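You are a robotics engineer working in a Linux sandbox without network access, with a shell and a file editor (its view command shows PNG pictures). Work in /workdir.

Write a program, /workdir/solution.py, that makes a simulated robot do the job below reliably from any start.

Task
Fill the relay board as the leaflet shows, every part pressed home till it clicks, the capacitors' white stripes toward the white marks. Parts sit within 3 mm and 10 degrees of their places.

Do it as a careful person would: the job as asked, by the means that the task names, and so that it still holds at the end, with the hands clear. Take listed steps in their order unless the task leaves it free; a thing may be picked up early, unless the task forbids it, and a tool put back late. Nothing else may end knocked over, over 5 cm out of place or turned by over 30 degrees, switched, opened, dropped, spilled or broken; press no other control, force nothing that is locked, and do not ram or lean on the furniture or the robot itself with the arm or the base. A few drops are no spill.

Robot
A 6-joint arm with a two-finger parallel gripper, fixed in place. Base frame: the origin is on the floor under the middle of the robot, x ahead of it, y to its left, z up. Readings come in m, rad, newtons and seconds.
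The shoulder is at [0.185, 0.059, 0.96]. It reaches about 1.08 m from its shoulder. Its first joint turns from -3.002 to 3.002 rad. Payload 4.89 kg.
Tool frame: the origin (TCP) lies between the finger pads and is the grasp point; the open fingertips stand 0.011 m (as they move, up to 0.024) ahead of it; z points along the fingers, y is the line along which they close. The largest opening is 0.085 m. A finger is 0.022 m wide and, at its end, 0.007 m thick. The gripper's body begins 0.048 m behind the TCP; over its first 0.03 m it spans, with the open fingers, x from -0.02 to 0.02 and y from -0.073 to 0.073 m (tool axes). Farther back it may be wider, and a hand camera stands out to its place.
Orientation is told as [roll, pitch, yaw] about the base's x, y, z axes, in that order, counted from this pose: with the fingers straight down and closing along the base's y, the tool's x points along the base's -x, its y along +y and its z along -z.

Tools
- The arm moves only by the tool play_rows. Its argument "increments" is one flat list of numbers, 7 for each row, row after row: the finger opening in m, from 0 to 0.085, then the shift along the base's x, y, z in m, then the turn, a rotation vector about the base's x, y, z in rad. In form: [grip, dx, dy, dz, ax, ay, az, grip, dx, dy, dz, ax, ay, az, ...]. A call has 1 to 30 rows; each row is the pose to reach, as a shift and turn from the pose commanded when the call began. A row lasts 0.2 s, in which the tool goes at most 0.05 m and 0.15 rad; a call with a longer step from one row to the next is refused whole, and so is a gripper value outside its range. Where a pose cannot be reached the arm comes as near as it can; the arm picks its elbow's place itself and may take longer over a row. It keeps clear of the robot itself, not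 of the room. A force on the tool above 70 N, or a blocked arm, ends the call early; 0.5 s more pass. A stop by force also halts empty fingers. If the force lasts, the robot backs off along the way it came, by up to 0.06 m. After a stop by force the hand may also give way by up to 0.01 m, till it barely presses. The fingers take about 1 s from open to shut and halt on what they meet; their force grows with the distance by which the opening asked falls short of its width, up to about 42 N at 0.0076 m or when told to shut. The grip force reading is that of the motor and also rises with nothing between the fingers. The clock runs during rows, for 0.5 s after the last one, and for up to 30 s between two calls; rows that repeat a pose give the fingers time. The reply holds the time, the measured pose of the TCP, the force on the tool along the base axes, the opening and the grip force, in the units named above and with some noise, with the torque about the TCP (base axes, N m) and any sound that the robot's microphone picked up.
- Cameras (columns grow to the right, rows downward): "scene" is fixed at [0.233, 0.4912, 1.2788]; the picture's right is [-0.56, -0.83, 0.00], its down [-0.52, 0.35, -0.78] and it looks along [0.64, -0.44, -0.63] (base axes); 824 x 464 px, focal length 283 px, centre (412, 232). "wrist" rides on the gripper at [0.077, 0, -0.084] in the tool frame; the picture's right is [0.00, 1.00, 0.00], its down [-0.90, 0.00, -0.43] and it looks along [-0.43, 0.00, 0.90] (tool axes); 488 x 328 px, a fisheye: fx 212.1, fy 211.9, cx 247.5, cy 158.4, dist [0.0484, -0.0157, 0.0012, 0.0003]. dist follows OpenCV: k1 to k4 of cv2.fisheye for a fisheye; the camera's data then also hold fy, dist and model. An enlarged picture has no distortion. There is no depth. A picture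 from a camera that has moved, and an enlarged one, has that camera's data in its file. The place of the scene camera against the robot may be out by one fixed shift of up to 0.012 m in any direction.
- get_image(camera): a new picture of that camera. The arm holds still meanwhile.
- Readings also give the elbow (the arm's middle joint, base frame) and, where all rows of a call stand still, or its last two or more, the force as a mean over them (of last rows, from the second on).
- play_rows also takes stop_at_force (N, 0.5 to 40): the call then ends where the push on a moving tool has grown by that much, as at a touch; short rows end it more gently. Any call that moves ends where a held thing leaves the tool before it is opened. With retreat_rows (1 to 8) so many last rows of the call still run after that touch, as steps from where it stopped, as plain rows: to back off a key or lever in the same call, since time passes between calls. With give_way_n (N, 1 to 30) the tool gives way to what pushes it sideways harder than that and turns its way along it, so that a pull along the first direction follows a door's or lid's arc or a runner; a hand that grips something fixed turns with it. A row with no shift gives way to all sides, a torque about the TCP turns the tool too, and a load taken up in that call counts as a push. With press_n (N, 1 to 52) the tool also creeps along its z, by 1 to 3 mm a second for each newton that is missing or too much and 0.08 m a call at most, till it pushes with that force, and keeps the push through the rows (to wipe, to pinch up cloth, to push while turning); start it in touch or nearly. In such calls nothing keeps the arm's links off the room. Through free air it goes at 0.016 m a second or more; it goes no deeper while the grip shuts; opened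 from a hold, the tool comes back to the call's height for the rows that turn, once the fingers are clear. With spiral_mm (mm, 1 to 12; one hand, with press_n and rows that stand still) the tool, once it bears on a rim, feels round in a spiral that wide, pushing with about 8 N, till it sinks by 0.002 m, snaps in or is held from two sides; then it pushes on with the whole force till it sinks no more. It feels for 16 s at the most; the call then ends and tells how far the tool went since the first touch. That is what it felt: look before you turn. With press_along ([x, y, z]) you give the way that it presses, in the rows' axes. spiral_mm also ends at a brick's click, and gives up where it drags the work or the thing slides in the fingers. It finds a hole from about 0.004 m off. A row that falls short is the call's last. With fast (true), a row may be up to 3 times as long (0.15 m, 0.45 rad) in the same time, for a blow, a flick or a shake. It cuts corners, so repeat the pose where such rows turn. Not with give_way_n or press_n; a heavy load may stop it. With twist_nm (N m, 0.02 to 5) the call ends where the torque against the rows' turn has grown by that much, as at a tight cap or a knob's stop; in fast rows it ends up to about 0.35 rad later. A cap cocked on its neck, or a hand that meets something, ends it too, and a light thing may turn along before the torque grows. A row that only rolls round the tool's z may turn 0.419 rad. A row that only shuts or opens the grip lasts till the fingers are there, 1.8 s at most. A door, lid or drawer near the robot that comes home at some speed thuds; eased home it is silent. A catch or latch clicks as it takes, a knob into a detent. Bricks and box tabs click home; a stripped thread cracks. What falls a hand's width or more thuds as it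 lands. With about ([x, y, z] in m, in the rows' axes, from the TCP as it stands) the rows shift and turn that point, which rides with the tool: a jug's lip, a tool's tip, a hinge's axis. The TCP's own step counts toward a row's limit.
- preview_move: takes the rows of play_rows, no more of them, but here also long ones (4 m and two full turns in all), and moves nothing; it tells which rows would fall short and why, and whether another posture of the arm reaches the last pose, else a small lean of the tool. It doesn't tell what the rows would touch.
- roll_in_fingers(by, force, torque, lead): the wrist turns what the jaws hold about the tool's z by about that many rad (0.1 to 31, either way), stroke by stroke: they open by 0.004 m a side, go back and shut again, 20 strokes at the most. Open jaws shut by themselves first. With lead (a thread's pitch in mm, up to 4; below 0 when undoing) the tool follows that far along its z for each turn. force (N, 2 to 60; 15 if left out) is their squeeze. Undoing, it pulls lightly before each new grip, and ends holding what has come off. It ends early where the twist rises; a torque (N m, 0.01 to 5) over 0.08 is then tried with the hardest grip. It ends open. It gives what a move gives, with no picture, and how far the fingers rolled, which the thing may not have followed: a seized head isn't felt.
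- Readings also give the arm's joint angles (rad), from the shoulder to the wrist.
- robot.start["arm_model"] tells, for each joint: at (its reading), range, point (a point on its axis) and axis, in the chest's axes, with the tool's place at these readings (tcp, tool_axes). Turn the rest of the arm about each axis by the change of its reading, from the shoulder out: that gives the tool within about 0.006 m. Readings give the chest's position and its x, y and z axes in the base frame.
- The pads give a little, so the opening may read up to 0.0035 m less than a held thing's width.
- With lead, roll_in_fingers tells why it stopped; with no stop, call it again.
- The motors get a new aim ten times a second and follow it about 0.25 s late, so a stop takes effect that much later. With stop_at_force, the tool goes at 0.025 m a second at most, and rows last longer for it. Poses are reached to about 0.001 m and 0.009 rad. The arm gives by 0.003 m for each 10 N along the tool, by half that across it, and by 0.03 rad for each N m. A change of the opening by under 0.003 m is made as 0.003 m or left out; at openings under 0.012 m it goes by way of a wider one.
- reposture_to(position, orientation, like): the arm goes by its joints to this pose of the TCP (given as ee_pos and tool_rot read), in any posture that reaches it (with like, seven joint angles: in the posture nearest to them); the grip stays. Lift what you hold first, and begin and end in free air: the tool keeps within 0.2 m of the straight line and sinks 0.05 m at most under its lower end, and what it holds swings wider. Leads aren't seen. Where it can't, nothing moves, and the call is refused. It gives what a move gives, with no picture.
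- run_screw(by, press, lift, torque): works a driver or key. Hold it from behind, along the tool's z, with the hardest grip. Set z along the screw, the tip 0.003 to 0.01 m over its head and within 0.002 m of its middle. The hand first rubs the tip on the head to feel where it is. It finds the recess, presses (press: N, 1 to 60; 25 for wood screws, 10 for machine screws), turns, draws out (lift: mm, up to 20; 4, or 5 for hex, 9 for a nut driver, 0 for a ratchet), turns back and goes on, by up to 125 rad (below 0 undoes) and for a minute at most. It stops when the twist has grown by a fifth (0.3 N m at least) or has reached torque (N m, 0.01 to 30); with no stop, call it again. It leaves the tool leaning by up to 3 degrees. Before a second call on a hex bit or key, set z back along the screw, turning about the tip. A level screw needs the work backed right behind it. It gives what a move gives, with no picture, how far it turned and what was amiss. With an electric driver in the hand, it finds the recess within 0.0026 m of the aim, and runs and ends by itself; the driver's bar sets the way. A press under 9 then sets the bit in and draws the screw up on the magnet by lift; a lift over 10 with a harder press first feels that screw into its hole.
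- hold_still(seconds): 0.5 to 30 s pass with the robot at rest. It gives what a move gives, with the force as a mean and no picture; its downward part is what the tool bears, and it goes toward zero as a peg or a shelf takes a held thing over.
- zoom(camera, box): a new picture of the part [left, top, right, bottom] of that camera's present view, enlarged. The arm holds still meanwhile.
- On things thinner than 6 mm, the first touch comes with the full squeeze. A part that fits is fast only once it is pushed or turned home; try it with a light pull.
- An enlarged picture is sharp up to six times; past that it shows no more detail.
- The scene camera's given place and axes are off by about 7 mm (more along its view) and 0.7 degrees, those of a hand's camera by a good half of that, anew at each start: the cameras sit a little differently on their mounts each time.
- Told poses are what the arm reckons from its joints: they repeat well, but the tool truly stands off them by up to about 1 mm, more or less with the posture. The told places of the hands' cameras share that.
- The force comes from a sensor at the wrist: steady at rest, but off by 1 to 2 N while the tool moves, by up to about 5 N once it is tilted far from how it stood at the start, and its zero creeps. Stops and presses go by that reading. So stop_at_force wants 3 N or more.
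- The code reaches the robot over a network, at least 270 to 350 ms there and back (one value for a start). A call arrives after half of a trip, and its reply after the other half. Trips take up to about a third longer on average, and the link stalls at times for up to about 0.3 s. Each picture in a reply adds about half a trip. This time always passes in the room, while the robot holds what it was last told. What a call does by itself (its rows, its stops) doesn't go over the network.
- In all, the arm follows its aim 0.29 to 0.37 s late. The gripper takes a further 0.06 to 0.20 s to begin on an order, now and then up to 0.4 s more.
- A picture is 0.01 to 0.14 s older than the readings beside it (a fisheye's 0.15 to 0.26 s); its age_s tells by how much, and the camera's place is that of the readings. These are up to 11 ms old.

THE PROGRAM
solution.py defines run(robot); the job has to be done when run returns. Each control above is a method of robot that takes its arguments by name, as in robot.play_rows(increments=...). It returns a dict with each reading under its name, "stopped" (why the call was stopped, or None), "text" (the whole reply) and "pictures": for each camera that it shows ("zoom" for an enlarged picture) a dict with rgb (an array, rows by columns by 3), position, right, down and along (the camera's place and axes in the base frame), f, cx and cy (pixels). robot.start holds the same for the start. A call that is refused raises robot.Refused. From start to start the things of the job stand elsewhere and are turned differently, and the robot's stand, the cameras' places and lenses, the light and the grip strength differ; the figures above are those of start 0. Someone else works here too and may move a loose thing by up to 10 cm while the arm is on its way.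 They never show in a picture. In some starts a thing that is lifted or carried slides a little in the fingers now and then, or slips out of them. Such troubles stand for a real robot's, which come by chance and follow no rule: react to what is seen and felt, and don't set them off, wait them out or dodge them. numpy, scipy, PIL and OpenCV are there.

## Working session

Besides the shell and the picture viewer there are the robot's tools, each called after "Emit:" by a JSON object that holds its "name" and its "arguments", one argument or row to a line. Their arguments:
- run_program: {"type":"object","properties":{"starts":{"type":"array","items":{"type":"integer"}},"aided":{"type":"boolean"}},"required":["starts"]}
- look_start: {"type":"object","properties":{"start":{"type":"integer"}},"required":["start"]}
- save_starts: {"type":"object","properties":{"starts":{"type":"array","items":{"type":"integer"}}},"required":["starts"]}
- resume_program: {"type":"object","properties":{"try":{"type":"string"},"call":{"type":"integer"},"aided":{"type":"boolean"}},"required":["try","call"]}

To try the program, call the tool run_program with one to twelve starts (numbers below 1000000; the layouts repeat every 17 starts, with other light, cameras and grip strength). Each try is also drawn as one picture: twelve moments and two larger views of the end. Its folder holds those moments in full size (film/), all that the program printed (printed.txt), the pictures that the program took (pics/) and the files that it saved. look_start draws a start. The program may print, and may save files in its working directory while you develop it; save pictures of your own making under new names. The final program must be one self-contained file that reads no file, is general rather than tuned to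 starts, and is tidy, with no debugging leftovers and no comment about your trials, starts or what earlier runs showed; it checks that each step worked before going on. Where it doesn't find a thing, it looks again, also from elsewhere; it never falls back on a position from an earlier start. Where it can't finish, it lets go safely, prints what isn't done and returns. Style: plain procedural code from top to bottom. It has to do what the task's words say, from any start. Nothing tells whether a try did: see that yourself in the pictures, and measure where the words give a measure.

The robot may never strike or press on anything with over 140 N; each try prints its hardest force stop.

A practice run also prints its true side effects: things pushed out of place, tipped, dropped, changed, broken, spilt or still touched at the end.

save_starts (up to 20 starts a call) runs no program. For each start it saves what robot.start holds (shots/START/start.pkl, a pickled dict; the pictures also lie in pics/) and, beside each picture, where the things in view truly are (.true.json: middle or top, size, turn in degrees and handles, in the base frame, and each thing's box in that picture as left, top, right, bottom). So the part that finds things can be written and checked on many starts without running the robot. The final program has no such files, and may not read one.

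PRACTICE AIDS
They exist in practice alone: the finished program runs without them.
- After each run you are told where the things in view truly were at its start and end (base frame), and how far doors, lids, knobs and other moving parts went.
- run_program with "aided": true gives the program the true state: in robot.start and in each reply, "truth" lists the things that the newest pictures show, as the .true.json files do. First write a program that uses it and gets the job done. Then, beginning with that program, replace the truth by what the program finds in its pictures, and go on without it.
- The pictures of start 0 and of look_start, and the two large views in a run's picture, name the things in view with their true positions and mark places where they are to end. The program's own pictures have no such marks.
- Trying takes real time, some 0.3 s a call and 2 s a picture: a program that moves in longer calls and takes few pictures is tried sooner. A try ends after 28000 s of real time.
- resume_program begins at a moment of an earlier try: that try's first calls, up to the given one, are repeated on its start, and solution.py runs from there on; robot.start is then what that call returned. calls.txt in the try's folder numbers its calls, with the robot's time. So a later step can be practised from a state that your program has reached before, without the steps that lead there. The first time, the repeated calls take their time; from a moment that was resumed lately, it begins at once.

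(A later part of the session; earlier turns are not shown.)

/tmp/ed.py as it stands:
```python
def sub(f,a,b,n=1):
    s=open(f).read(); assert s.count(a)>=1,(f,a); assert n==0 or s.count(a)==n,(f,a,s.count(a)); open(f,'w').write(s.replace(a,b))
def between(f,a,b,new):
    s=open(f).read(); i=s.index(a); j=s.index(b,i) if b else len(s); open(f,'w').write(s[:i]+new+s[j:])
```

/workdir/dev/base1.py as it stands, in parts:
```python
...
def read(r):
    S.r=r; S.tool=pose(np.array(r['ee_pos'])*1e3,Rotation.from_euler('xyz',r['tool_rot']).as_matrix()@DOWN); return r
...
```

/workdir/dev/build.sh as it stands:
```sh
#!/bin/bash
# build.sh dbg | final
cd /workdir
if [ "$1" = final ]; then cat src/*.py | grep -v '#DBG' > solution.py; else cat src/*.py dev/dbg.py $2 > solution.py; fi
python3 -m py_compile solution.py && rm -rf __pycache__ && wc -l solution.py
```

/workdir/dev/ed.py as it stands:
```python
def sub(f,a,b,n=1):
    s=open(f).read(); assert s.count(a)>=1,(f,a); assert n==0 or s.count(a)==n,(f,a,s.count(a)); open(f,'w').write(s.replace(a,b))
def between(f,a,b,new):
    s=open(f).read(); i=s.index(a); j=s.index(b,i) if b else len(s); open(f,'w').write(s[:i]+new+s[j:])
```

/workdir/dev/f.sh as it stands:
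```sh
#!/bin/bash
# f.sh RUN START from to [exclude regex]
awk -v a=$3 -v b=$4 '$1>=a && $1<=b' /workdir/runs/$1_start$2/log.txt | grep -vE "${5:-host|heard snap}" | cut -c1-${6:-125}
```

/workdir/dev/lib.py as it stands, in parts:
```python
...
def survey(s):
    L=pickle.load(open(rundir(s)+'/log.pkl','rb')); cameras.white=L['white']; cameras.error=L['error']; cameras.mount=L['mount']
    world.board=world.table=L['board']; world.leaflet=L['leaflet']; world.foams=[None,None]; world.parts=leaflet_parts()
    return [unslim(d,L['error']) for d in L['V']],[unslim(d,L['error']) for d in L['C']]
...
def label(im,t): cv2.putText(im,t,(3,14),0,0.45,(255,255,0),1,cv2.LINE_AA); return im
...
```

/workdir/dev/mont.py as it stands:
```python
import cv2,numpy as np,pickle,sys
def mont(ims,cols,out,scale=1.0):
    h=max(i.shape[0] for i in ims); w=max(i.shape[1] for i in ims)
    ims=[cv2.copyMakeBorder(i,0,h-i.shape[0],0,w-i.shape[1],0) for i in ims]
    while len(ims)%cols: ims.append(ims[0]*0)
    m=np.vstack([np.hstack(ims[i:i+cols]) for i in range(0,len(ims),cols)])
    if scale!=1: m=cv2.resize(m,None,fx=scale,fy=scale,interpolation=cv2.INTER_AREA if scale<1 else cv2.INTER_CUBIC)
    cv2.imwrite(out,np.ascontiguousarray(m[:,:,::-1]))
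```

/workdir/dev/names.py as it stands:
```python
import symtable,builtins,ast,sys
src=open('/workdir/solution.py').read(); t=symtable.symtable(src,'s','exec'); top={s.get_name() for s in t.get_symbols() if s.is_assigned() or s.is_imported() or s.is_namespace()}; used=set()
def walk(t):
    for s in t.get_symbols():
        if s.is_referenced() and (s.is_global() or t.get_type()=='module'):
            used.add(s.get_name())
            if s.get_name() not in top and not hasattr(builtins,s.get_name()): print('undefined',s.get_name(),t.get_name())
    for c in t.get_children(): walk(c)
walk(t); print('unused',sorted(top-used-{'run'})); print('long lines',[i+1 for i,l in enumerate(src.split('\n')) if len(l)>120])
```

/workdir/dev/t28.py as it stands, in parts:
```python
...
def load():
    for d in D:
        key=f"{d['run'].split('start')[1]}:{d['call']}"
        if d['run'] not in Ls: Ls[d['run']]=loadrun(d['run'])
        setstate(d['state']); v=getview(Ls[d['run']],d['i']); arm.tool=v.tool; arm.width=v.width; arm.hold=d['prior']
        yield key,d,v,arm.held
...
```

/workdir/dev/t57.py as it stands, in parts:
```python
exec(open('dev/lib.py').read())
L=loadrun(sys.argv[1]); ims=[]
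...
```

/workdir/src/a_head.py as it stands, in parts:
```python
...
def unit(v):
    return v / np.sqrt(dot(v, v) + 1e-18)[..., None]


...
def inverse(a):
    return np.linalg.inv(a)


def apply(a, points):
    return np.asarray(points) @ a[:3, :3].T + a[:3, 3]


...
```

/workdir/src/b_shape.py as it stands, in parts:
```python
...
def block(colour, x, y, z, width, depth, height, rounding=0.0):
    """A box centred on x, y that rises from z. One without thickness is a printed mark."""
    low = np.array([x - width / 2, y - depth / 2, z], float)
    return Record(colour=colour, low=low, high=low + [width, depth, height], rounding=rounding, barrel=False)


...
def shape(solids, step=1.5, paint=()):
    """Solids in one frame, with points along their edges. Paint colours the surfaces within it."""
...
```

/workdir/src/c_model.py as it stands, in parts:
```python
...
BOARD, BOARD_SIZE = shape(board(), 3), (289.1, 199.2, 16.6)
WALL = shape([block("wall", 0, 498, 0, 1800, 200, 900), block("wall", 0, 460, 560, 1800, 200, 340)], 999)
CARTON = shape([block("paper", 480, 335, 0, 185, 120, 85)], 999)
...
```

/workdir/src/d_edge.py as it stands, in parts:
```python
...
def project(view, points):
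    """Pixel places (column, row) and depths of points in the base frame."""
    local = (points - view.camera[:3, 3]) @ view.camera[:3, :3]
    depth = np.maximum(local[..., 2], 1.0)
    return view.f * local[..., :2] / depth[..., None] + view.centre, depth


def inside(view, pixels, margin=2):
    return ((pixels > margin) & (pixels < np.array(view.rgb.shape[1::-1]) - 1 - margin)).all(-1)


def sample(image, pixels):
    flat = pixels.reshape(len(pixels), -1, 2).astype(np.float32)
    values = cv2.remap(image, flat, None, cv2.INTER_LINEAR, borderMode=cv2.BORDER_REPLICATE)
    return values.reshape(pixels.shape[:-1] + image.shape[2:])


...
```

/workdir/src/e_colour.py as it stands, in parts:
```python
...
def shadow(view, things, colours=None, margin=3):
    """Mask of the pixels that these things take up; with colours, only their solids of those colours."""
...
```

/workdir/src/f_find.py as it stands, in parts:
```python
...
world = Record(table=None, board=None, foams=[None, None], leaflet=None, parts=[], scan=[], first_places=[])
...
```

View /workdir/v/a.png

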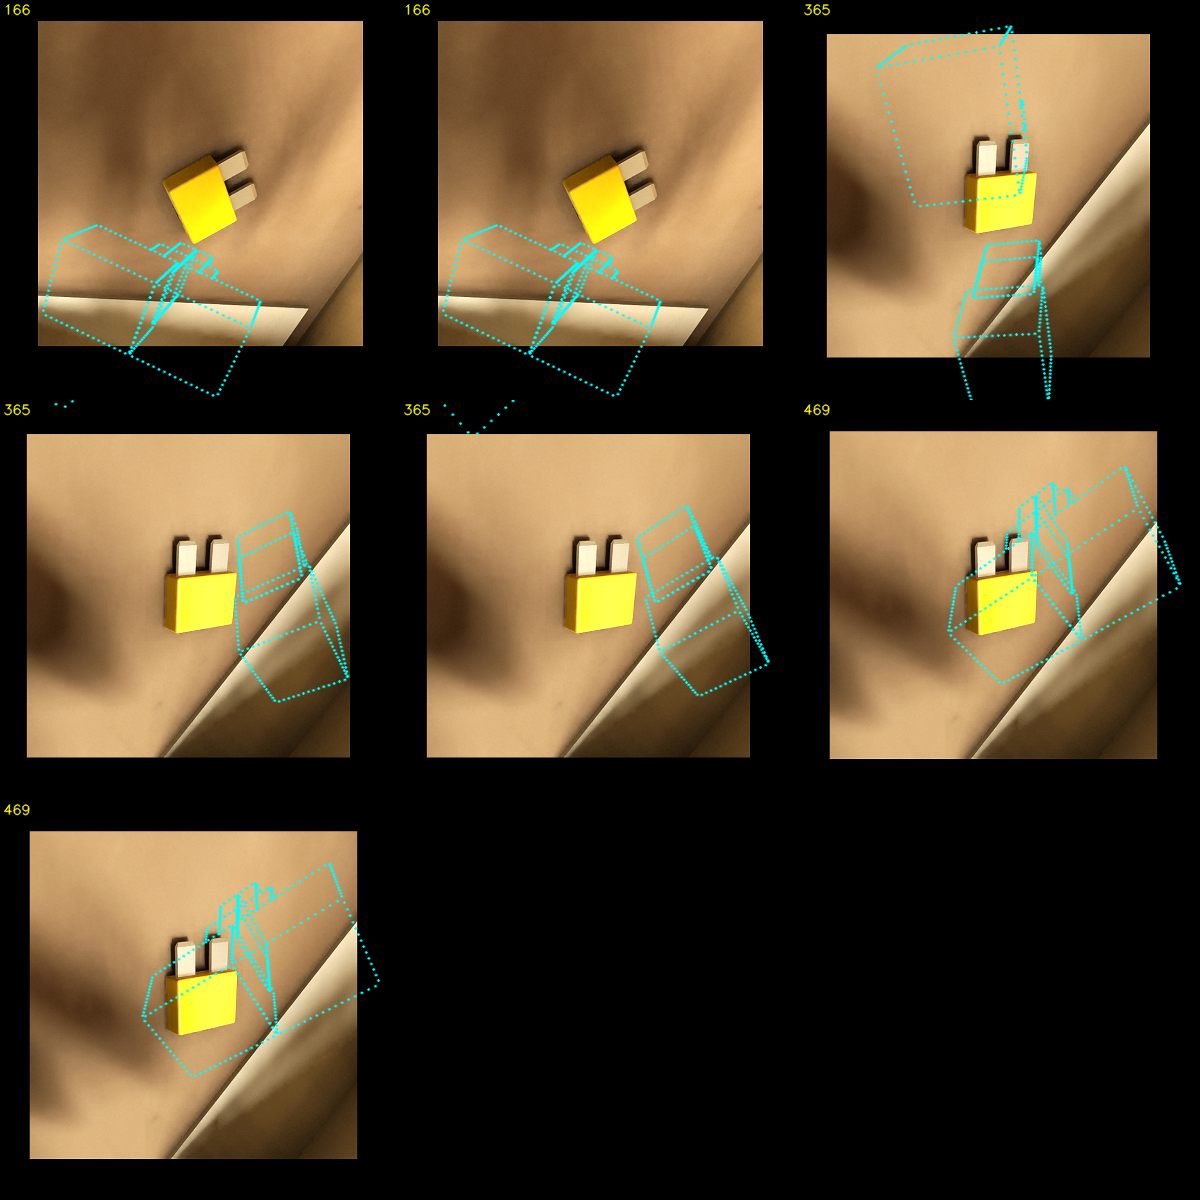

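```bash
cd /workdir; export OMP_NUM_THREADS=1 OPENBLAS_NUM_THREADS=1; dev/f.sh 020 5 358 379 | cut -c1-150;  dev/f.sh 020 5 600 780 'examine|push touch' | cut -c1-110 | head -30; cat dev/t15.py; ls dev/world*.pkl | wc -l
```

```text
365 examine yellow fuse 2 1.20 0.52 0.79
365 LEG yellow fuse table 78.77 True 45.83
369 before grip 0.84 [-0.22 0.14 0.00 -0.14 -0.01 0.06]
371 gripped 32.90 22.30 [-0.80 1.00 2.60] [0.52 0.37 -1.18 0.06 0.03 -0.05]
373 TROUBLE yellow fuse the fingers didn't close on it 
602 suspect yellow fuse 1.96 [-254.69 253.16 5.52]
609 LEG yellow fuse push 73.17 False 0.00
613 shoved False [-116.16 -0.18 0.44] [0.20 -0.10 -0.40]
615 TROUBLE yellow fuse no way to its socket was found 
627 suspect yellow fuse 1.99 [-254.36 252.01 5.45]
634 LEG yellow fuse push 72.99 False 0.00
638 shoved False [-115.95 0.19 0.64] [0.40 -0.50 -0.40]
651 suspect yellow fuse 2.01 [-254.59 252.36 5.12]
658 LEG yellow fuse push 73.42 False 0.00
662 shoved False [-115.91 0.57 0.14] [-0.10 0.00 -0.80]
675 suspect yellow fuse 2.14 [-255.41 253.06 5.52]
682 LEG yellow fuse push 74.81 False 0.00
686 shoved False [-115.70 0.21 0.44] [0.30 -0.50 -0.30]
699 suspect yellow fuse 2.11 [-255.47 251.60 4.98]
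706 LEG yellow fuse push 75.59 False 0.00
710 shoved False [-116.28 0.04 -0.06] [0.20 -0.50 0.30]
723 suspect yellow fuse 2.12 [-255.70 250.70 5.02]
730 LEG yellow fuse push 76.55 False 0.00
734 shoved False [-115.80 0.64 -0.16] [0.10 -0.20 0.20]
747 suspect yellow fuse 2.13 [-256.61 250.38 5.52]
754 LEG yellow fuse push 86.35 False 0.00
758 shoved False [-115.43 -0.16 -0.16] [0.20 0.10 -0.60]
771 suspect yellow fuse 2.12 [-276.14 177.93 5.81]
777 LEG yellow fuse socket 50.00 False 41.00
# planner over all layouts, with surveyed poses
from t4 import *
def note(*a,**k): pass
def desc(part,kind,leg):
    if kind=='push': return f'DRAG{(inverse(world.board)@leg.goal)[:2,3]-(inverse(world.board)@part.at)[:2,3]}lean{np.arccos(-(part.at@leg.grip)[2,2]*.9999)/DEG:.0f} y{(part.at@leg.grip)[:3,1]} z{(part.at@leg.grip)[:3,2]} tip{apply(part.at@leg.grip,[0,0,fingertip(0)])-middle_of(part)}'
    g=leg.grip; lean=np.arccos(-g[2,2])/DEG
    return kind[0]+(f'{lean:.0f}' if kind!='table' else ('L' if abs(g[2,1])>.5 else ''))+('c' if g[2,0]<-.1 and kind!='table' else '')+('~' if kind=='table' and np.abs(g[:3,1]).max()<.995 and not part.barrel else '')+('!' if leg.opening-pad_face(part,nearest_side(part,g[:3,1]))[0]<8 else '')
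for s in map(int,sys.argv[1:]):
    world.board,world.leaflet,world.foams,ats=pickle.load(open(f'dev/world{s}.pkl','rb')); world.table=world.board; world.parts=leaflet_parts(); t0=time.time(); out=[]
    for p,at in zip(world.parts,ats): p.at=at
    for p in world.parts:
        o=[]; t1=time.time()
        if p.at is None: out.append('none'); continue
        for k in range(4):
            leg=plan(p,height_map(things(but=p))); kind=leg and leg.kind
            if kind is None: o.append('FAIL:'+p.name); p.at=world.board@p.socket; break
            o.append(desc(p,kind,leg)); p.at=leg.goal
            if kind=='socket': break
        out.append('>'.join(o)+(f'({time.time()-t1:.0f}s)' if time.time()-t1>4 else ''))
    print(s,' '.join(out),f'{time.time()-t0:.0f}s',flush=True)
17
```

```bash
cd /workdir; export OMP_NUM_THREADS=1 OPENBLAS_NUM_THREADS=1; sed -i "s/    if kind=='push': return f'DRAG.*/    if kind=='push': return f'PUSH{leg.opening}'/" dev/t15.py; (python3 dev/t15.py $(seq 0 8) > /tmp/a.txt 2>&1 &  python3 dev/t15.py $(seq 9 16) > /tmp/b.txt 2>&1; wait); cat /tmp/a.txt /tmp/b.txt
```

```text
0 s50 s50 t>s50 s50c t>s50 tL>s50 s50 t>s50 s0 s55 t>s50(5s) s55 p55>s0 s45 s0 tL>s40c s45 p55>s0 24s
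1 s50 t>s50 s50 s50c s50 s45c s50 s50 s0 s50 s50 s55 t>p50>s0(8s) s0 s0 s40 s45 s45 17s
2 s50 t>s50 s55 s55 s50c s50 t>s50 t>s50 s0 t>s50 tL!>s50 s50 t>p50>s0 s45 s15 s40 t>s45c s50c 20s
3 t>s50 s50 tL>s50 t>s50 s55 t>s50 t>s50 t>s50 s0 s50 s50 tL>s45(5s) p55>s0(5s) s0 s0 s50c tL>s45 t!>s45 26s
4 t>s50 t>s50 s55 tL>s50 tL~>s50(5s) s50 t>s50 s50 s15c tL>s50 tL>s50 s55 p55>s0 s0 s0 s40c s45 s40c 22s
5 tL>s50 tL>s50 s55 s55 FAIL:yellow fuse(11s) s55! s45c s50 s0 t>s50 s55 s55 p55>s0 s0 s0 s45 s45 s50 23s
6 s50 s55 t>s50 t>s50 tL>s50 tL>s50 s45c t>s50 t~>s0 s55 s50 s50 p55>s0(5s) s0 s0 tL!>s45c s45 t>p55>s0(4s) 25s
7 s50 s55 s55 s55 s55 t>s50 s55 s50 s0 s55 s50 s50 s30c s45 s0 t>p55>s0(6s) p50>s0 s40 17s
8 s50 s50 s50 s50 s45c s55 tL>s50 t>s50 s0 s55 t>s50 s55 s30c s0 s15 t>p55>s0(5s) s40 s45 16s
9 s55 t>s50 tL>s50 tL!>s50 s55 tL>s50 s55 s55 s30 t>s50 s50 tL>s55c t>p50>s0(7s) s0 s0 PUSH0>t>s45(28s) s45 s45 49s
10 s55 s50 s40c s50 t>s50 t!>s50 s50 t>s50 s0 s45c s40c! s55 t>p50>s0(9s) s0 s0 tL>s40c s45 s40c 20s
11 s50 s55 t>s50 s50 s55 s55 s55 t!>s50 s15 t>s50 s55 t!>s50 p40c>s0 s0 s0 s45 t>s45 s40c 16s
12 s50 s50 t>s50 s55 s50c t!>s50 s50 tL>s50 s0 t>s50 s35c! s50 t>p50>s0 s0 s0 t>s40c t>p55>s0(6s) s55c 22s
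13 t!>s50 t>s50 t>s50 tL>s50 s40c s50 tL>s55 s50 s0 s50 s50 t>s50 p55>s0(4s) s0 s0 t>s40c s45 t!>s45 22s
14 s55 tL>s50 tL>s50 t>s50 s55 s50 s50 tL!>s50 s15c s50 s50 s55 p50c>s0 s0 s0 s45 t>s45 p55>s0 15s
15 t>s50 tL!>s50 s50 t>s50 s50 t>s50 t>s50 s40c s0 s50 s50 t>s50 t>p55>s0(7s) s0 s0 s45 s45 s50c 21s
16 s50 t>s50 s45c s50 s55 tL~>s50 s55 t!>s50 s0 s55 s50 t>s50 p55>s0 s0 s0 s40c t>s50 t>s45 18s
```

```bash
cd /workdir; cat > dev/ins2.py <<'EOF'
import sys,glob,re,collections
import numpy as np
R=collections.defaultdict(list); fails=[]
for run in sys.argv[1:]:
  for f in sorted(glob.glob(f'/workdir/runs/{run}_start*/log.txt')):
    L=open(f).read().split('\n'); name=None
    for i,l in enumerate(L):
        w=l.split()
        if len(w)>2 and w[1]=='LEG': name=w[-5] if w[-5]!='relay' else 'relay'; leg=' '.join(w[-3:-1]); n=0
        if len(w)>2 and w[1]=='hold': hold=l
        if len(w)>2 and w[1]=='tried':
            v=[float(x) for x in re.findall(r'-?\d+\.\d+',l)]; nxt=' '.join(L[i-1:i+4]); ok='snap' in nxt; n+=1
            R[name].append((v[2],v[5],'True' in l,ok,n))
            if not ok: fails.append(f"{f.split('/')[3]} {w[0]} {name} {leg} n{n} gap {v[2]} {'stop' if 'True' in l else ''} {hold.split('hold')[1][:60]}")
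for k,v in R.items():
    a=np.array(v,float); ok=a[:,3]>0
    print(k,len(a),'first-try ok',int((ok&(a[:,4]==1)).sum()),'of',int((a[:,4]==1).sum()),'gap ok pct',np.percentile(a[ok,0],[0,10,50,90,100]).round(1),'stopped&ok',int((ok&(a[:,2]>0)).sum()))
print('\n'.join(fails))
EOF
python3 dev/ins2.py 019 020
```

```text
relay 69 first-try ok 62 of 64 gap ok pct [4.6 4.8 5.1 5.9 6.5] stopped&ok 3
fuse 60 first-try ok 59 of 60 gap ok pct [5.9 6.2 6.5 6.8 7.7] stopped&ok 0
cover 14 first-try ok 14 of 14 gap ok pct [24.2 24.3 24.5 24.7 24.8] stopped&ok 0
sink 20 first-try ok 12 of 20 gap ok pct [11.1 11.1 11.4 11.9 12.2] stopped&ok 0
capacitor 28 first-try ok 28 of 28 gap ok pct [2.7 3.  4.  6.  6.6] stopped&ok 9
timer 14 first-try ok 14 of 14 gap ok pct [4.3 4.8 5.2 5.5 5.7] stopped&ok 0
knob 24 first-try ok 24 of 24 gap ok pct [6.3 6.7 7.  7.5 8. ] stopped&ok 0
plug 36 first-try ok 36 of 36 gap ok pct [4.  4.3 4.6 4.9 5.8] stopped&ok 0
019_start13 175 fuse 50.00 True n1 gap 5.05   [0.14 0.31 0.32] [-2.43 -0.03 3.19 0.01 0.10 -0.00]
019_start16 288 sink 50.00 False n1 gap 11.56   [0.62] [0.23 -0.39 -0.07 0.09 -0.06 0.06]
019_start16 311 sink 30.00 True n1 gap 11.95   [0.65] [-0.01 0.35 0.06 0.03 0.05 0.02]
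019_start16 347 sink 50.00 False n1 gap 11.48   [0.63] [-0.10 -0.37 -0.00 0.08 -0.17 0.06]
019_start5 566 sink 50.00 False n1 gap 11.53   [0.61 0.61] [-0.00 0.01 -0.02 -0.02 -0.12 -0.03]
019_start5 592 sink 50.00 True n1 gap 11.66   [0.62] [0.04 0.04 0.02 -0.01 0.16 0.00]
020_start16 297 sink 50.00 False n1 gap 11.44   [0.63] [0.09 -0.20 -0.00 0.04 -0.15 0.01]
020_start18 233 sink 55.00 False n1 gap 12.09   [0.65] [0.16 -0.00 -0.06 0.02 -0.04 0.04]
020_start20 121 relay 40.00 True n1 gap 7.23 stop  [0.45 0.65] [-3.07 -0.38 -1.83 0.05 -1.53 -0.01]
020_start20 126 relay 40.00 True n2 gap 6.99 stop  [0.64] [0.02 -0.07 -0.02 0.01 0.06 -0.01]
020_start20 131 relay 40.00 True n3 gap 7.07 stop  [0.64] [-0.00 -0.02 0.01 0.01 0.02 0.00]
020_start20 136 relay 40.00 True n4 gap 6.88 stop  [0.62] [0.01 -0.02 -0.00 -0.00 0.04 -0.00]
020_start20 173 relay 50.00 False n1 gap 7.31 stop  [0.61 0.69] [-0.27 0.19 0.04 -0.01 -0.27 0.04]
020_start20 178 relay 50.00 False n2 gap 6.87 stop  [0.64] [0.01 0.06 -0.03 0.02 -0.10 0.04]
020_start34 300 sink 50.00 False n1 gap 11.42   [0.61 0.62] [0.29 -0.04 -0.06 0.03 -0.03 0.02]
```

```bash
cd /workdir; export OMP_NUM_THREADS=1 OPENBLAS_NUM_THREADS=1; python3 - <<'EOF'
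exec(open('dev/ed.py').read())
sub('src/c_model.py', '''shape([block("wall", 0, 498, 0, 1800, 200, 900), block("wall", 0, 460, 560, 1800, 200, 340)], 999)''', '''shape([block("wall", 0, 495, 0, 1800, 200, 900)], 999)''')
EOF
cat > dev/t58.py <<'EOF'
exec(open('dev/lib.py').read())
for run in sys.argv[1:]:
  for f in sorted(glob.glob(f'runs/{run}_start*/log.pkl')):
    L=pickle.load(open(f,'rb')); E=L['log']
    for i,e in enumerate(E):
        if 'slipped' in e['txt']:
            B=inverse(e['state']['board']); name=e['txt'].split(' it ')[0][8:]
            n=next((x for x in E[i:] if x['txt'].startswith('LEG '+name)),None); p=[x for x in E[:i] if x['txt'].startswith('examine '+name)][-1]
            x=[y for y in E[i:E.index(n)] if y['txt'].startswith('examine')][-1] if n else None
            print(f.split('/')[1],e['call'],name,'from',(B@p['at'])[:2,3].round(),'hand',(B@e['tool'])[:3,3].round(),'lands',x and (B@x['at'])[:3,3].round(), n and n['call']-e['call'])
EOF
sed -i 's/E.index(n)/[k for k,z in enumerate(E) if z is n][0]/' dev/t58.py; python3 dev/t58.py 016 019 020
```

```text
016_start16 138 yellow fuse from [-418. -166.] hand [-103.   -9.   98.] lands [-183.  -47.   15.] 203
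019_start13 261 red fuse from [-351.  145.] hand [-44.   0.  81.] lands [-65.   4.  51.] 11
019_start13 398 capacitor from [ 10. 128.] hand [ 47. 130. 121.] lands [ 15. 128.  13.] 12
019_start16 184 green fuse from [-229.  119.] hand [-253.  124.  128.] lands [-229.  119.    5.] 11
019_start6 191 green fuse from [ -71. -160.] hand [ -50. -116.   97.] lands [ -78. -139.    4.] 11
019_start6 242 blue fuse from [-114.  144.] hand [-183.  -49.   96.] lands [-174.  -70.    4.] 11
019_start6 275 blue fuse from [-203.  -90.] hand [-135.  -74.  128.] lands [-151. -105.   14.] 11
019_start6 401 capacitor from [  45. -158.] hand [   8. -143.   99.] lands [  46. -157.   13.] 11
020_start14 334 red knob from [252. 124.] hand [251. 123.  96.] lands [252. 124.   0.] 11
```

```bash
cd /workdir; dev/build.sh final; python3 dev/names.py; dev/build.sh dbg
```

```text
1948 solution.py
unused []
long lines []
2016 solution.py
```

Emit:
{"name": "run_program", "arguments": {
  "starts": [5,20,22,37,21,27,29,43],
  "aided": true
}}

```text
start 5: the program ran to its end; ended at 1616 s after 519 calls; force stops 0; side effects: none; picture: runs/021_start5/film.png
truly, at the start (base frame, m): orange relay middle [0.847, 0.445, 0.751], turned 167.0 degrees; blue relay middle [0.761, 0.486, 0.751], turned -169.0 degrees; blue relay middle [0.68, 0.282, 0.751], turned -92.0 degrees; orange relay middle [0.915, 0.434, 0.751], turned -65.0 degrees; cream timer module middle [0.962, -0.358, 0.748], turned -100.0 degrees; yellow fuse middle [1.035, 0.348, 0.744], turned 43.0 degrees; green fuse middle [0.874, 0.106, 0.746], turned -2.0 degrees; red fuse middle [0.644, 0.343, 0.744], turned 160.0 degrees; blue fuse middle [0.592, 0.417, 0.744], turned 4.0 degrees; clear fuse cover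 middle [0.88, 0.305, 0.758], turned -123.0 degrees; purple capacitor middle [0.897, -0.021, 0.752], turned 46.0 degrees; purple capacitor middle [0.887, -0.275, 0.752], turned 96.0 degrees; two-way terminal plug middle [0.629, -0.306, 0.747], turned -176.0 degrees; three-way terminal plug middle [0.699, -0.338, 0.747], turned -85.0 degrees; four-way terminal plug middle [0.836, -0.086, 0.749], turned 180.0 degrees; gold heat sink middle [0.909, -0.173, 0.751], turned 5.0 degrees
truly, at the end (base frame, m): orange relay middle [0.818, 0.197, 0.779], turned -90.0 degrees; blue relay middle [0.818, 0.15, 0.779], turned -90.0 degrees; blue relay middle [0.818, 0.104, 0.779], turned -90.0 degrees; orange relay middle [0.818, 0.058, 0.779], turned -90.0 degrees; cream timer module middle [0.818, -0.018, 0.78], turned -90.0 degrees; yellow fuse middle [0.75, 0.191, 0.773], turned 90.0 degrees; green fuse middle [0.75, 0.169, 0.774], turned -90.0 degrees; red fuse middle [0.75, 0.147, 0.773], turned -90.0 degrees; blue fuse middle [0.75, 0.125, 0.773], turned -90.0 degrees; clear fuse cover middle [0.75, 0.158, 0.778], turned -90.0 degrees; purple capacitor middle [0.75, 0.067, 0.78], turned -90.0 degrees; purple capacitor middle [0.75, 0.017, 0.78], turned -90.0 degrees; two-way terminal plug middle [0.684, 0.198, 0.77], turned -91.0 degrees; three-way terminal plug middle [0.684, 0.148, 0.77], turned -90.0 degrees; four-way terminal plug middle [0.684, 0.088, 0.771], turned 90.0 degrees; gold heat sink middle [0.75, -0.037, 0.775], turned -90.0 degrees
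sim 1616s real 1957s cpu 247s calls 519 mem 304

start 20: the program ran to its end; ended at 1757 s after 581 calls; force stops 0; side effects: none; picture: runs/021_start20/film.png
truly, at the start (base frame, m): orange relay middle [0.472, 0.105, 0.753], turned 163.0 degrees; blue relay middle [0.663, 0.156, 0.751], turned 176.0 degrees; blue relay middle [0.524, 0.265, 0.751], turned 119.0 degrees; orange relay middle [0.548, 0.148, 0.754], turned 90.0 degrees; cream timer module middle [0.448, -0.251, 0.748], turned 77.0 degrees; yellow fuse middle [0.849, 0.232, 0.744], turned -25.0 degrees; green fuse middle [0.739, 0.126, 0.744], turned -157.0 degrees; red fuse middle [0.765, 0.251, 0.744], turned 23.0 degrees; blue fuse middle [0.445, 0.231, 0.744], turned 12.0 degrees; clear fuse cover middle [0.887, 0.322, 0.758], turned -5.0 degrees; purple capacitor middle [0.765, 0.035, 0.753], turned 179.0 degrees; purple capacitor middle [0.497, -0.441, 0.752], turned -89.0 degrees; two-way terminal plug middle [0.718, -0.413, 0.747], turned 110.0 degrees; three-way terminal plug middle [0.574, -0.429, 0.747], turned 98.0 degrees; four-way terminal plug middle [0.57, -0.185, 0.751], turned 35.0 degrees; gold heat sink middle [0.611, -0.513, 0.751], turned 1.0 degrees
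truly, at the end (base frame, m): orange relay middle [0.668, -0.041, 0.779], turned -90.0 degrees; blue relay middle [0.668, 0.005, 0.779], turned -90.0 degrees; blue relay middle [0.668, 0.051, 0.779], turned -90.0 degrees; orange relay middle [0.668, 0.097, 0.779], turned -90.0 degrees; cream timer module middle [0.668, -0.118, 0.78], turned -90.0 degrees; yellow fuse middle [0.6, 0.091, 0.773], turned -90.0 degrees; green fuse middle [0.6, 0.069, 0.773], turned -90.0 degrees; red fuse middle [0.6, 0.047, 0.773], turned -90.0 degrees; blue fuse middle [0.6, 0.025, 0.773], turned -90.0 degrees; clear fuse cover middle [0.6, 0.058, 0.778], turned -90.0 degrees; purple capacitor middle [0.6, -0.082, 0.78], turned -90.0 degrees; purple capacitor middle [0.6, -0.032, 0.78], turned -90.0 degrees; two-way terminal plug middle [0.534, 0.098, 0.77], turned -90.0 degrees; three-way terminal plug middle [0.534, 0.048, 0.77], turned -89.0 degrees; four-way terminal plug middle [0.534, -0.012, 0.77], turned -90.0 degrees; gold heat sink middle [0.6, -0.137, 0.775], turned -90.0 degrees
sim 1757s real 2023s cpu 232s calls 581 mem 301

start 22: the program ran to its end; ended at 1442 s after 493 calls; force stops 0; side effects: none; picture: runs/021_start22/film.png
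truly, at the start (base frame, m): orange relay middle [0.847, 0.445, 0.751], turned 167.0 degrees; blue relay middle [0.761, 0.487, 0.751], turned -169.0 degrees; blue relay middle [0.68, 0.282, 0.751], turned -92.0 degrees; orange relay middle [0.915, 0.434, 0.751], turned -65.0 degrees; cream timer module middle [0.962, -0.357, 0.748], turned -100.0 degrees; yellow fuse middle [1.035, 0.349, 0.744], turned 43.0 degrees; green fuse middle [0.874, 0.106, 0.746], turned -2.0 degrees; red fuse middle [0.643, 0.343, 0.744], turned 160.0 degrees; blue fuse middle [0.592, 0.417, 0.744], turned 4.0 degrees; clear fuse cover middle [0.88, 0.305, 0.758], turned -123.0 degrees; purple capacitor middle [0.897, -0.021, 0.752], turned 46.0 degrees; purple capacitor middle [0.887, -0.274, 0.752], turned 96.0 degrees; two-way terminal plug middle [0.629, -0.306, 0.747], turned -176.0 degrees; three-way terminal plug middle [0.7, -0.338, 0.747], turned -85.0 degrees; four-way terminal plug middle [0.836, -0.086, 0.749], turned 180.0 degrees; gold heat sink middle [0.909, -0.173, 0.751], turned 5.0 degrees
truly, at the end (base frame, m): orange relay middle [0.818, 0.197, 0.779], turned -90.0 degrees; blue relay middle [0.818, 0.105, 0.779], turned -90.0 degrees; blue relay middle [0.818, 0.151, 0.779], turned -90.0 degrees; orange relay middle [0.818, 0.059, 0.779], turned -90.0 degrees; cream timer module middle [0.818, -0.018, 0.78], turned -90.0 degrees; yellow fuse middle [0.75, 0.191, 0.773], turned 90.0 degrees; green fuse middle [0.75, 0.169, 0.774], turned -90.0 degrees; red fuse middle [0.75, 0.147, 0.773], turned -90.0 degrees; blue fuse middle [0.75, 0.125, 0.773], turned -90.0 degrees; clear fuse cover middle [0.75, 0.158, 0.778], turned -90.0 degrees; purple capacitor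 middle [0.75, 0.068, 0.78], turned -90.0 degrees; purple capacitor middle [0.75, 0.018, 0.78], turned -90.0 degrees; two-way terminal plug middle [0.684, 0.198, 0.77], turned -90.0 degrees; three-way terminal plug middle [0.684, 0.148, 0.77], turned -90.0 degrees; four-way terminal plug middle [0.684, 0.088, 0.77], turned 90.0 degrees; gold heat sink middle [0.75, -0.037, 0.775], turned -90.0 degrees
sim 1442s real 1715s cpu 171s calls 493 mem 301

start 37: the program ran to its end; ended at 1575 s after 543 calls; force stops 0; side effects: none; picture: runs/021_start37/film.png
truly, at the start (base frame, m): orange relay middle [0.472, 0.105, 0.753], turned 163.0 degrees; blue relay middle [0.663, 0.156, 0.751], turned 176.0 degrees; blue relay middle [0.524, 0.265, 0.751], turned 119.0 degrees; orange relay middle [0.548, 0.148, 0.754], turned 90.0 degrees; cream timer module middle [0.448, -0.251, 0.748], turned 77.0 degrees; yellow fuse middle [0.849, 0.232, 0.744], turned -25.0 degrees; green fuse middle [0.739, 0.126, 0.744], turned -157.0 degrees; red fuse middle [0.765, 0.251, 0.744], turned 23.0 degrees; blue fuse middle [0.445, 0.231, 0.744], turned 12.0 degrees; clear fuse cover middle [0.887, 0.322, 0.758], turned -5.0 degrees; purple capacitor middle [0.765, 0.035, 0.753], turned 179.0 degrees; purple capacitor middle [0.497, -0.441, 0.752], turned -89.0 degrees; two-way terminal plug middle [0.718, -0.413, 0.747], turned 110.0 degrees; three-way terminal plug middle [0.574, -0.429, 0.747], turned 98.0 degrees; four-way terminal plug middle [0.57, -0.185, 0.751], turned 35.0 degrees; gold heat sink middle [0.611, -0.513, 0.751], turned 1.0 degrees
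truly, at the end (base frame, m): orange relay middle [0.668, -0.041, 0.779], turned -90.0 degrees; blue relay middle [0.668, 0.005, 0.779], turned -90.0 degrees; blue relay middle [0.668, 0.051, 0.779], turned -90.0 degrees; orange relay middle [0.668, 0.097, 0.779], turned -90.0 degrees; cream timer module middle [0.668, -0.118, 0.78], turned -90.0 degrees; yellow fuse middle [0.6, 0.091, 0.773], turned -90.0 degrees; green fuse middle [0.6, 0.069, 0.773], turned -90.0 degrees; red fuse middle [0.6, 0.047, 0.773], turned -90.0 degrees; blue fuse middle [0.6, 0.025, 0.773], turned -90.0 degrees; clear fuse cover middle [0.6, 0.058, 0.778], turned -90.0 degrees; purple capacitor middle [0.6, -0.082, 0.78], turned -90.0 degrees; purple capacitor middle [0.6, -0.032, 0.78], turned -90.0 degrees; two-way terminal plug middle [0.534, 0.098, 0.77], turned 91.0 degrees; three-way terminal plug middle [0.534, 0.048, 0.77], turned -89.0 degrees; four-way terminal plug middle [0.534, -0.012, 0.77], turned -90.0 degrees; gold heat sink middle [0.6, -0.137, 0.775], turned -90.0 degrees
sim 1574s real 1862s cpu 177s calls 543 mem 301

start 21: the program ran to its end; ended at 1349 s after 474 calls; force stops 0; side effects: none; picture: runs/021_start21/film.png
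truly, at the start (base frame, m): orange relay middle [0.852, 0.279, 0.751], turned -47.0 degrees; blue relay middle [0.872, 0.222, 0.754], turned 0.0 degrees; blue relay middle [0.682, 0.264, 0.751], turned -70.0 degrees; orange relay middle [0.747, 0.248, 0.754], turned 90.0 degrees; cream timer module middle [0.762, -0.365, 0.748], turned -144.0 degrees; yellow fuse middle [0.945, 0.402, 0.744], turned 43.0 degrees; green fuse middle [0.653, 0.383, 0.744], turned -73.0 degrees; red fuse middle [0.885, 0.478, 0.744], turned 11.0 degrees; blue fuse middle [0.648, 0.478, 0.744], turned -44.0 degrees; clear fuse cover middle [0.971, 0.334, 0.758], turned -176.0 degrees; purple capacitor middle [0.681, -0.264, 0.752], turned 177.0 degrees; purple capacitor middle [0.87, -0.14, 0.752], turned -30.0 degrees; two-way terminal plug middle [0.625, -0.113, 0.747], turned 77.0 degrees; three-way terminal plug middle [0.646, -0.182, 0.747], turned -117.0 degrees; four-way terminal plug middle [0.677, -0.331, 0.747], turned 152.0 degrees; gold heat sink middle [1.003, -0.196, 0.751], turned -45.0 degrees
truly, at the end (base frame, m): orange relay middle [0.818, 0.196, 0.779], turned -90.0 degrees; blue relay middle [0.818, 0.15, 0.779], turned -90.0 degrees; blue relay middle [0.818, 0.104, 0.779], turned -90.0 degrees; orange relay middle [0.818, 0.058, 0.779], turned -90.0 degrees; cream timer module middle [0.818, -0.018, 0.78], turned -90.0 degrees; yellow fuse middle [0.75, 0.191, 0.773], turned 90.0 degrees; green fuse middle [0.75, 0.169, 0.773], turned -90.0 degrees; red fuse middle [0.75, 0.147, 0.773], turned -90.0 degrees; blue fuse middle [0.75, 0.125, 0.773], turned -90.0 degrees; clear fuse cover middle [0.75, 0.158, 0.778], turned -90.0 degrees; purple capacitor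 middle [0.75, 0.068, 0.78], turned -90.0 degrees; purple capacitor middle [0.75, 0.017, 0.78], turned -90.0 degrees; two-way terminal plug middle [0.684, 0.198, 0.77], turned 90.0 degrees; three-way terminal plug middle [0.684, 0.148, 0.77], turned -90.0 degrees; four-way terminal plug middle [0.684, 0.088, 0.77], turned 90.0 degrees; gold heat sink middle [0.75, -0.037, 0.775], turned -90.0 degrees
sim 1348s real 1588s cpu 143s calls 474 mem 302

start 27: the program ran to its end; ended at 1338 s after 466 calls; force stops 0; side effects: none; picture: runs/021_start27/film.png
truly, at the start (base frame, m): orange relay middle [0.524, 0.446, 0.751], turned 157.0 degrees; blue relay middle [0.479, 0.39, 0.751], turned 148.0 degrees; blue relay middle [0.713, 0.472, 0.751], turned 168.0 degrees; orange relay middle [0.563, 0.511, 0.751], turned -141.0 degrees; cream timer module middle [0.76, -0.365, 0.748], turned 116.0 degrees; yellow fuse middle [0.723, 0.244, 0.747], turned 0.0 degrees; green fuse middle [0.664, 0.242, 0.748], turned 90.0 degrees; red fuse middle [0.48, 0.312, 0.744], turned 50.0 degrees; blue fuse middle [0.878, 0.343, 0.744], turned 156.0 degrees; clear fuse cover middle [0.752, 0.37, 0.758], turned 177.0 degrees; purple capacitor middle [0.526, -0.165, 0.752], turned -177.0 degrees; purple capacitor middle [0.497, -0.138, 0.752], turned 77.0 degrees; two-way terminal plug middle [0.739, -0.048, 0.747], turned 172.0 degrees; three-way terminal plug middle [0.79, -0.209, 0.747], turned -22.0 degrees; four-way terminal plug middle [0.759, -0.274, 0.747], turned -73.0 degrees; gold heat sink middle [0.502, -0.313, 0.751], turned -37.0 degrees
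truly, at the end (base frame, m): orange relay middle [0.668, 0.196, 0.779], turned -90.0 degrees; blue relay middle [0.668, 0.104, 0.779], turned -90.0 degrees; blue relay middle [0.668, 0.15, 0.779], turned -90.0 degrees; orange relay middle [0.668, 0.058, 0.779], turned -90.0 degrees; cream timer module middle [0.668, -0.018, 0.78], turned -90.0 degrees; yellow fuse middle [0.6, 0.191, 0.773], turned 90.0 degrees; green fuse middle [0.6, 0.169, 0.773], turned -90.0 degrees; red fuse middle [0.6, 0.147, 0.773], turned -90.0 degrees; blue fuse middle [0.6, 0.125, 0.773], turned -90.0 degrees; clear fuse cover middle [0.6, 0.158, 0.778], turned 90.0 degrees; purple capacitor middle [0.6, 0.068, 0.78], turned -90.0 degrees; purple capacitor middle [0.6, 0.017, 0.78], turned -90.0 degrees; two-way terminal plug middle [0.534, 0.198, 0.77], turned 90.0 degrees; three-way terminal plug middle [0.534, 0.148, 0.77], turned -90.0 degrees; four-way terminal plug middle [0.534, 0.088, 0.77], turned 91.0 degrees; gold heat sink middle [0.6, -0.037, 0.775], turned -90.0 degrees
sim 1337s real 1616s cpu 165s calls 466 mem 300

start 29: the program ran to its end; ended at 1491 s after 521 calls; force stops 0; side effects: none; picture: runs/021_start29/film.png
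truly, at the start (base frame, m): orange relay middle [0.753, 0.472, 0.751], turned 145.0 degrees; blue relay middle [0.6, 0.301, 0.751], turned 60.0 degrees; blue relay middle [0.899, 0.096, 0.751], turned 66.0 degrees; orange relay middle [0.822, 0.456, 0.751], turned -106.0 degrees; cream timer module middle [0.792, -0.397, 0.748], turned 68.0 degrees; yellow fuse middle [0.651, 0.385, 0.744], turned -141.0 degrees; green fuse middle [0.857, 0.265, 0.744], turned 78.0 degrees; red fuse middle [0.593, 0.267, 0.744], turned 81.0 degrees; blue fuse middle [0.901, 0.156, 0.744], turned -80.0 degrees; clear fuse cover middle [0.929, 0.32, 0.758], turned -67.0 degrees; purple capacitor middle [0.621, 0.076, 0.753], turned -164.0 degrees; purple capacitor middle [0.957, -0.353, 0.752], turned 1.0 degrees; two-way terminal plug middle [0.877, -0.123, 0.747], turned -53.0 degrees; three-way terminal plug middle [0.878, -0.399, 0.747], turned 96.0 degrees; four-way terminal plug middle [0.666, -0.168, 0.747], turned 176.0 degrees; gold heat sink middle [0.894, -0.208, 0.751], turned -179.0 degrees
truly, at the end (base frame, m): orange relay middle [0.818, 0.147, 0.779], turned -90.0 degrees; blue relay middle [0.818, 0.055, 0.779], turned -90.0 degrees; blue relay middle [0.818, 0.101, 0.779], turned -90.0 degrees; orange relay middle [0.818, 0.009, 0.779], turned -90.0 degrees; cream timer module middle [0.818, -0.068, 0.78], turned -90.0 degrees; yellow fuse middle [0.75, 0.141, 0.773], turned 90.0 degrees; green fuse middle [0.75, 0.119, 0.773], turned -90.0 degrees; red fuse middle [0.75, 0.097, 0.773], turned -90.0 degrees; blue fuse middle [0.75, 0.075, 0.773], turned -90.0 degrees; clear fuse cover middle [0.75, 0.108, 0.778], turned 90.0 degrees; purple capacitor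 middle [0.75, 0.018, 0.78], turned -90.0 degrees; purple capacitor middle [0.75, -0.032, 0.78], turned -90.0 degrees; two-way terminal plug middle [0.684, 0.148, 0.77], turned 90.0 degrees; three-way terminal plug middle [0.684, 0.098, 0.77], turned -90.0 degrees; four-way terminal plug middle [0.684, 0.038, 0.77], turned -90.0 degrees; gold heat sink middle [0.75, -0.087, 0.775], turned -90.0 degrees
sim 1491s real 1725s cpu 153s calls 521 mem 303

start 43: the program ran to its end; ended at 1570 s after 513 calls; force stops 0; side effects: none; picture: runs/021_start43/film.png
truly, at the start (base frame, m): orange relay middle [0.715, 0.254, 0.751], turned 165.0 degrees; blue relay middle [0.629, 0.456, 0.751], turned 85.0 degrees; blue relay middle [0.823, 0.37, 0.751], turned -25.0 degrees; orange relay middle [0.847, 0.095, 0.751], turned -171.0 degrees; cream timer module middle [0.887, -0.343, 0.748], turned 30.0 degrees; yellow fuse middle [0.553, 0.414, 0.744], turned 104.0 degrees; green fuse middle [0.589, 0.236, 0.749], turned 180.0 degrees; red fuse middle [0.577, 0.49, 0.744], turned -111.0 degrees; blue fuse middle [0.835, 0.259, 0.744], turned -84.0 degrees; clear fuse cover middle [0.921, 0.452, 0.758], turned 156.0 degrees; purple capacitor middle [0.874, 0.024, 0.752], turned 168.0 degrees; purple capacitor middle [0.59, -0.154, 0.752], turned 3.0 degrees; two-way terminal plug middle [0.713, -0.08, 0.751], turned 88.0 degrees; three-way terminal plug middle [0.608, -0.282, 0.747], turned -10.0 degrees; four-way terminal plug middle [0.637, -0.367, 0.747], turned -46.0 degrees; gold heat sink middle [0.891, -0.202, 0.751], turned -159.0 degrees
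truly, at the end (base frame, m): orange relay middle [0.768, 0.059, 0.779], turned -90.0 degrees; blue relay middle [0.768, 0.105, 0.779], turned -90.0 degrees; blue relay middle [0.768, 0.151, 0.779], turned -90.0 degrees; orange relay middle [0.768, 0.197, 0.779], turned -90.0 degrees; cream timer module middle [0.768, -0.018, 0.78], turned -90.0 degrees; yellow fuse middle [0.7, 0.191, 0.773], turned 90.0 degrees; green fuse middle [0.7, 0.169, 0.773], turned -90.0 degrees; red fuse middle [0.7, 0.147, 0.773], turned -90.0 degrees; blue fuse middle [0.7, 0.125, 0.773], turned -90.0 degrees; clear fuse cover middle [0.7, 0.158, 0.778], turned 90.0 degrees; purple capacitor middle [0.7, 0.018, 0.78], turned -90.0 degrees; purple capacitor middle [0.7, 0.068, 0.78], turned -90.0 degrees; two-way terminal plug middle [0.634, 0.198, 0.77], turned 91.0 degrees; three-way terminal plug middle [0.634, 0.148, 0.77], turned -89.0 degrees; four-way terminal plug middle [0.634, 0.088, 0.77], turned -90.0 degrees; gold heat sink middle [0.7, -0.037, 0.775], turned -90.0 degrees
sim 1570s real 1901s cpu 216s calls 513 mem 303
```

```bash
cd /workdir; export OMP_NUM_THREADS=1 OPENBLAS_NUM_THREADS=1; cp -r src old/src_021; for s in 5 20 22 37 21 27 29 43; do echo "== $s"; grep -E "TROUBLE|LOOK|suspect|reposture|put back|stopped|push [0-9]|aside|survey|touched" runs/021_start$s/log.txt | grep -v "held thing left" | cut -c1-110; done; python3 dev/ins2.py 021 | tail -n +9
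cat > dev/t59.py <<'EOF'
exec(open('dev/lib.py').read())
ims=[]
for s in range(17):
    V,C=survey(s)
    xs=np.arange(-210,210,0.8); zs=np.arange(262,0,-0.8); P=apply(world.leaflet,np.stack([*np.meshgrid(xs,zs)][:1]+[np.zeros((len(zs),len(xs)))]+[np.meshgrid(xs,zs)[1]],-1))
    best=np.zeros((*P.shape[:2],3)); w=np.zeros(P.shape[:2])
    for v in V:
        px,d=project(v,P); ok=inside(v,px)&(sample(shadow(v,v.hand),px)==0); n=-world.leaflet[:3,1]; q=ok*np.maximum(0,unit(v.camera[:3,3]-P)@n)/d
        c=sample(v.smooth,px); m=q>w; best[m]=c[m]; w=np.maximum(w,q)
    im=np.clip(best*230/np.percentile(best,90),0,255).astype(np.uint8)
    ims.append(label(np.ascontiguousarray(im[190:305,395:520]),str(s)))
ims.append(ims[0]*0)
cv2.imwrite('v/a.png',cv2.resize(np.vstack([np.hstack(ims[k:k+6]) for k in range(0,18,6)]),None,fx=2,fy=2,interpolation=cv2.INTER_CUBIC)[...,::-1])
EOF
python3 dev/t59.py
```

```text
== 5
34 survey []
157 LEG fuse cover aside 0.00 False 0.00
171 LEG yellow fuse push 68.60 True 0.00
182 LEG yellow fuse push 75.68 True 0.00
342 TROUBLE heat sink it doesn't click; it may be upside down 
== 20
32 survey ['4-way plug']
297 TROUBLE heat sink it doesn't click; it may be upside down 
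450 TROUBLE 2-way plug it is no longer where it was 
462 suspect 2-way plug 2.17 [460.79 67.67 8.10]
532 suspect 4-way plug 0.39 [-302.59 -55.11 7.26]
541 suspect 4-way plug 0.06 [378.05 -102.66 16.92]
545 suspect 4-way plug 0.04 [-93.82 -124.87 17.09]
549 suspect 4-way plug 1.08 [166.73 -27.66 8.68]
== 22
33 survey []
150 LEG fuse cover aside 0.00 False 0.00
163 LEG yellow fuse push 68.74 False 0.00
318 TROUBLE heat sink it doesn't click; it may be upside down 
== 37
32 survey []
169 TROUBLE yellow fuse as it sits in the fingers there is no room to set it in 
325 TROUBLE heat sink it doesn't click; it may be upside down 
== 21
33 survey []
== 27
32 survey []
229 suspect fuse cover 1.76 [-336.57 218.65 18.67]
== 29
32 survey []
234 TROUBLE fuse cover the fingers didn't close on it 
343 touched 1.99 [-0.30 -0.20 -0.20]
487 touched 4.28 [-1.10 0.80 -0.20]
488 TROUBLE 4-way plug a finger came down on something 
497 touched 3.64 [-0.50 0.10 0.00]
== 43
32 survey []
262 TROUBLE heat sink it slipped out of the fingers 
269 suspect heat sink 1.58 [294.22 141.11 10.70]
286 TROUBLE heat sink it doesn't click; it may be upside down 
441 LEG 2-way plug push 102.55 True 0.00
448 LEG 2-way plug push 102.54 False 0.00
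455 LEG 2-way plug push 65.06 True 0.00
021_start20 294 sink 50.00 False n1 gap 11.36   [0.63] [-0.13 0.41 0.03 -0.08 -0.04 0.01]
021_start21 97 relay 50.00 False n1 gap 8.5 stop  [0.64] [0.22 -0.11 -0.01 0.02 -0.39 -0.01]
021_start22 314 sink 50.00 False n1 gap 11.31   [0.57 0.57] [0.09 0.03 0.00 -0.00 -0.09 0.04]
021_start37 162 fuse 40.00 True n1 gap 6.54   [0.65] [0.06 0.27 -0.11 0.00 0.05 0.00]
021_start37 322 sink 50.00 False n1 gap 11.74   [0.59 0.59] [0.02 -0.12 0.01 0.04 -0.08 0.02]
021_start43 283 sink 55.00 False n1 gap 11.95   [0.59 0.59] [0.05 0.11 -0.02 -0.03 0.05 -0.01]
021_start5 339 sink 50.00 False n1 gap 11.54   [0.59 0.60] [-0.02 0.08 0.01 -0.01 -0.13 0.10]
```

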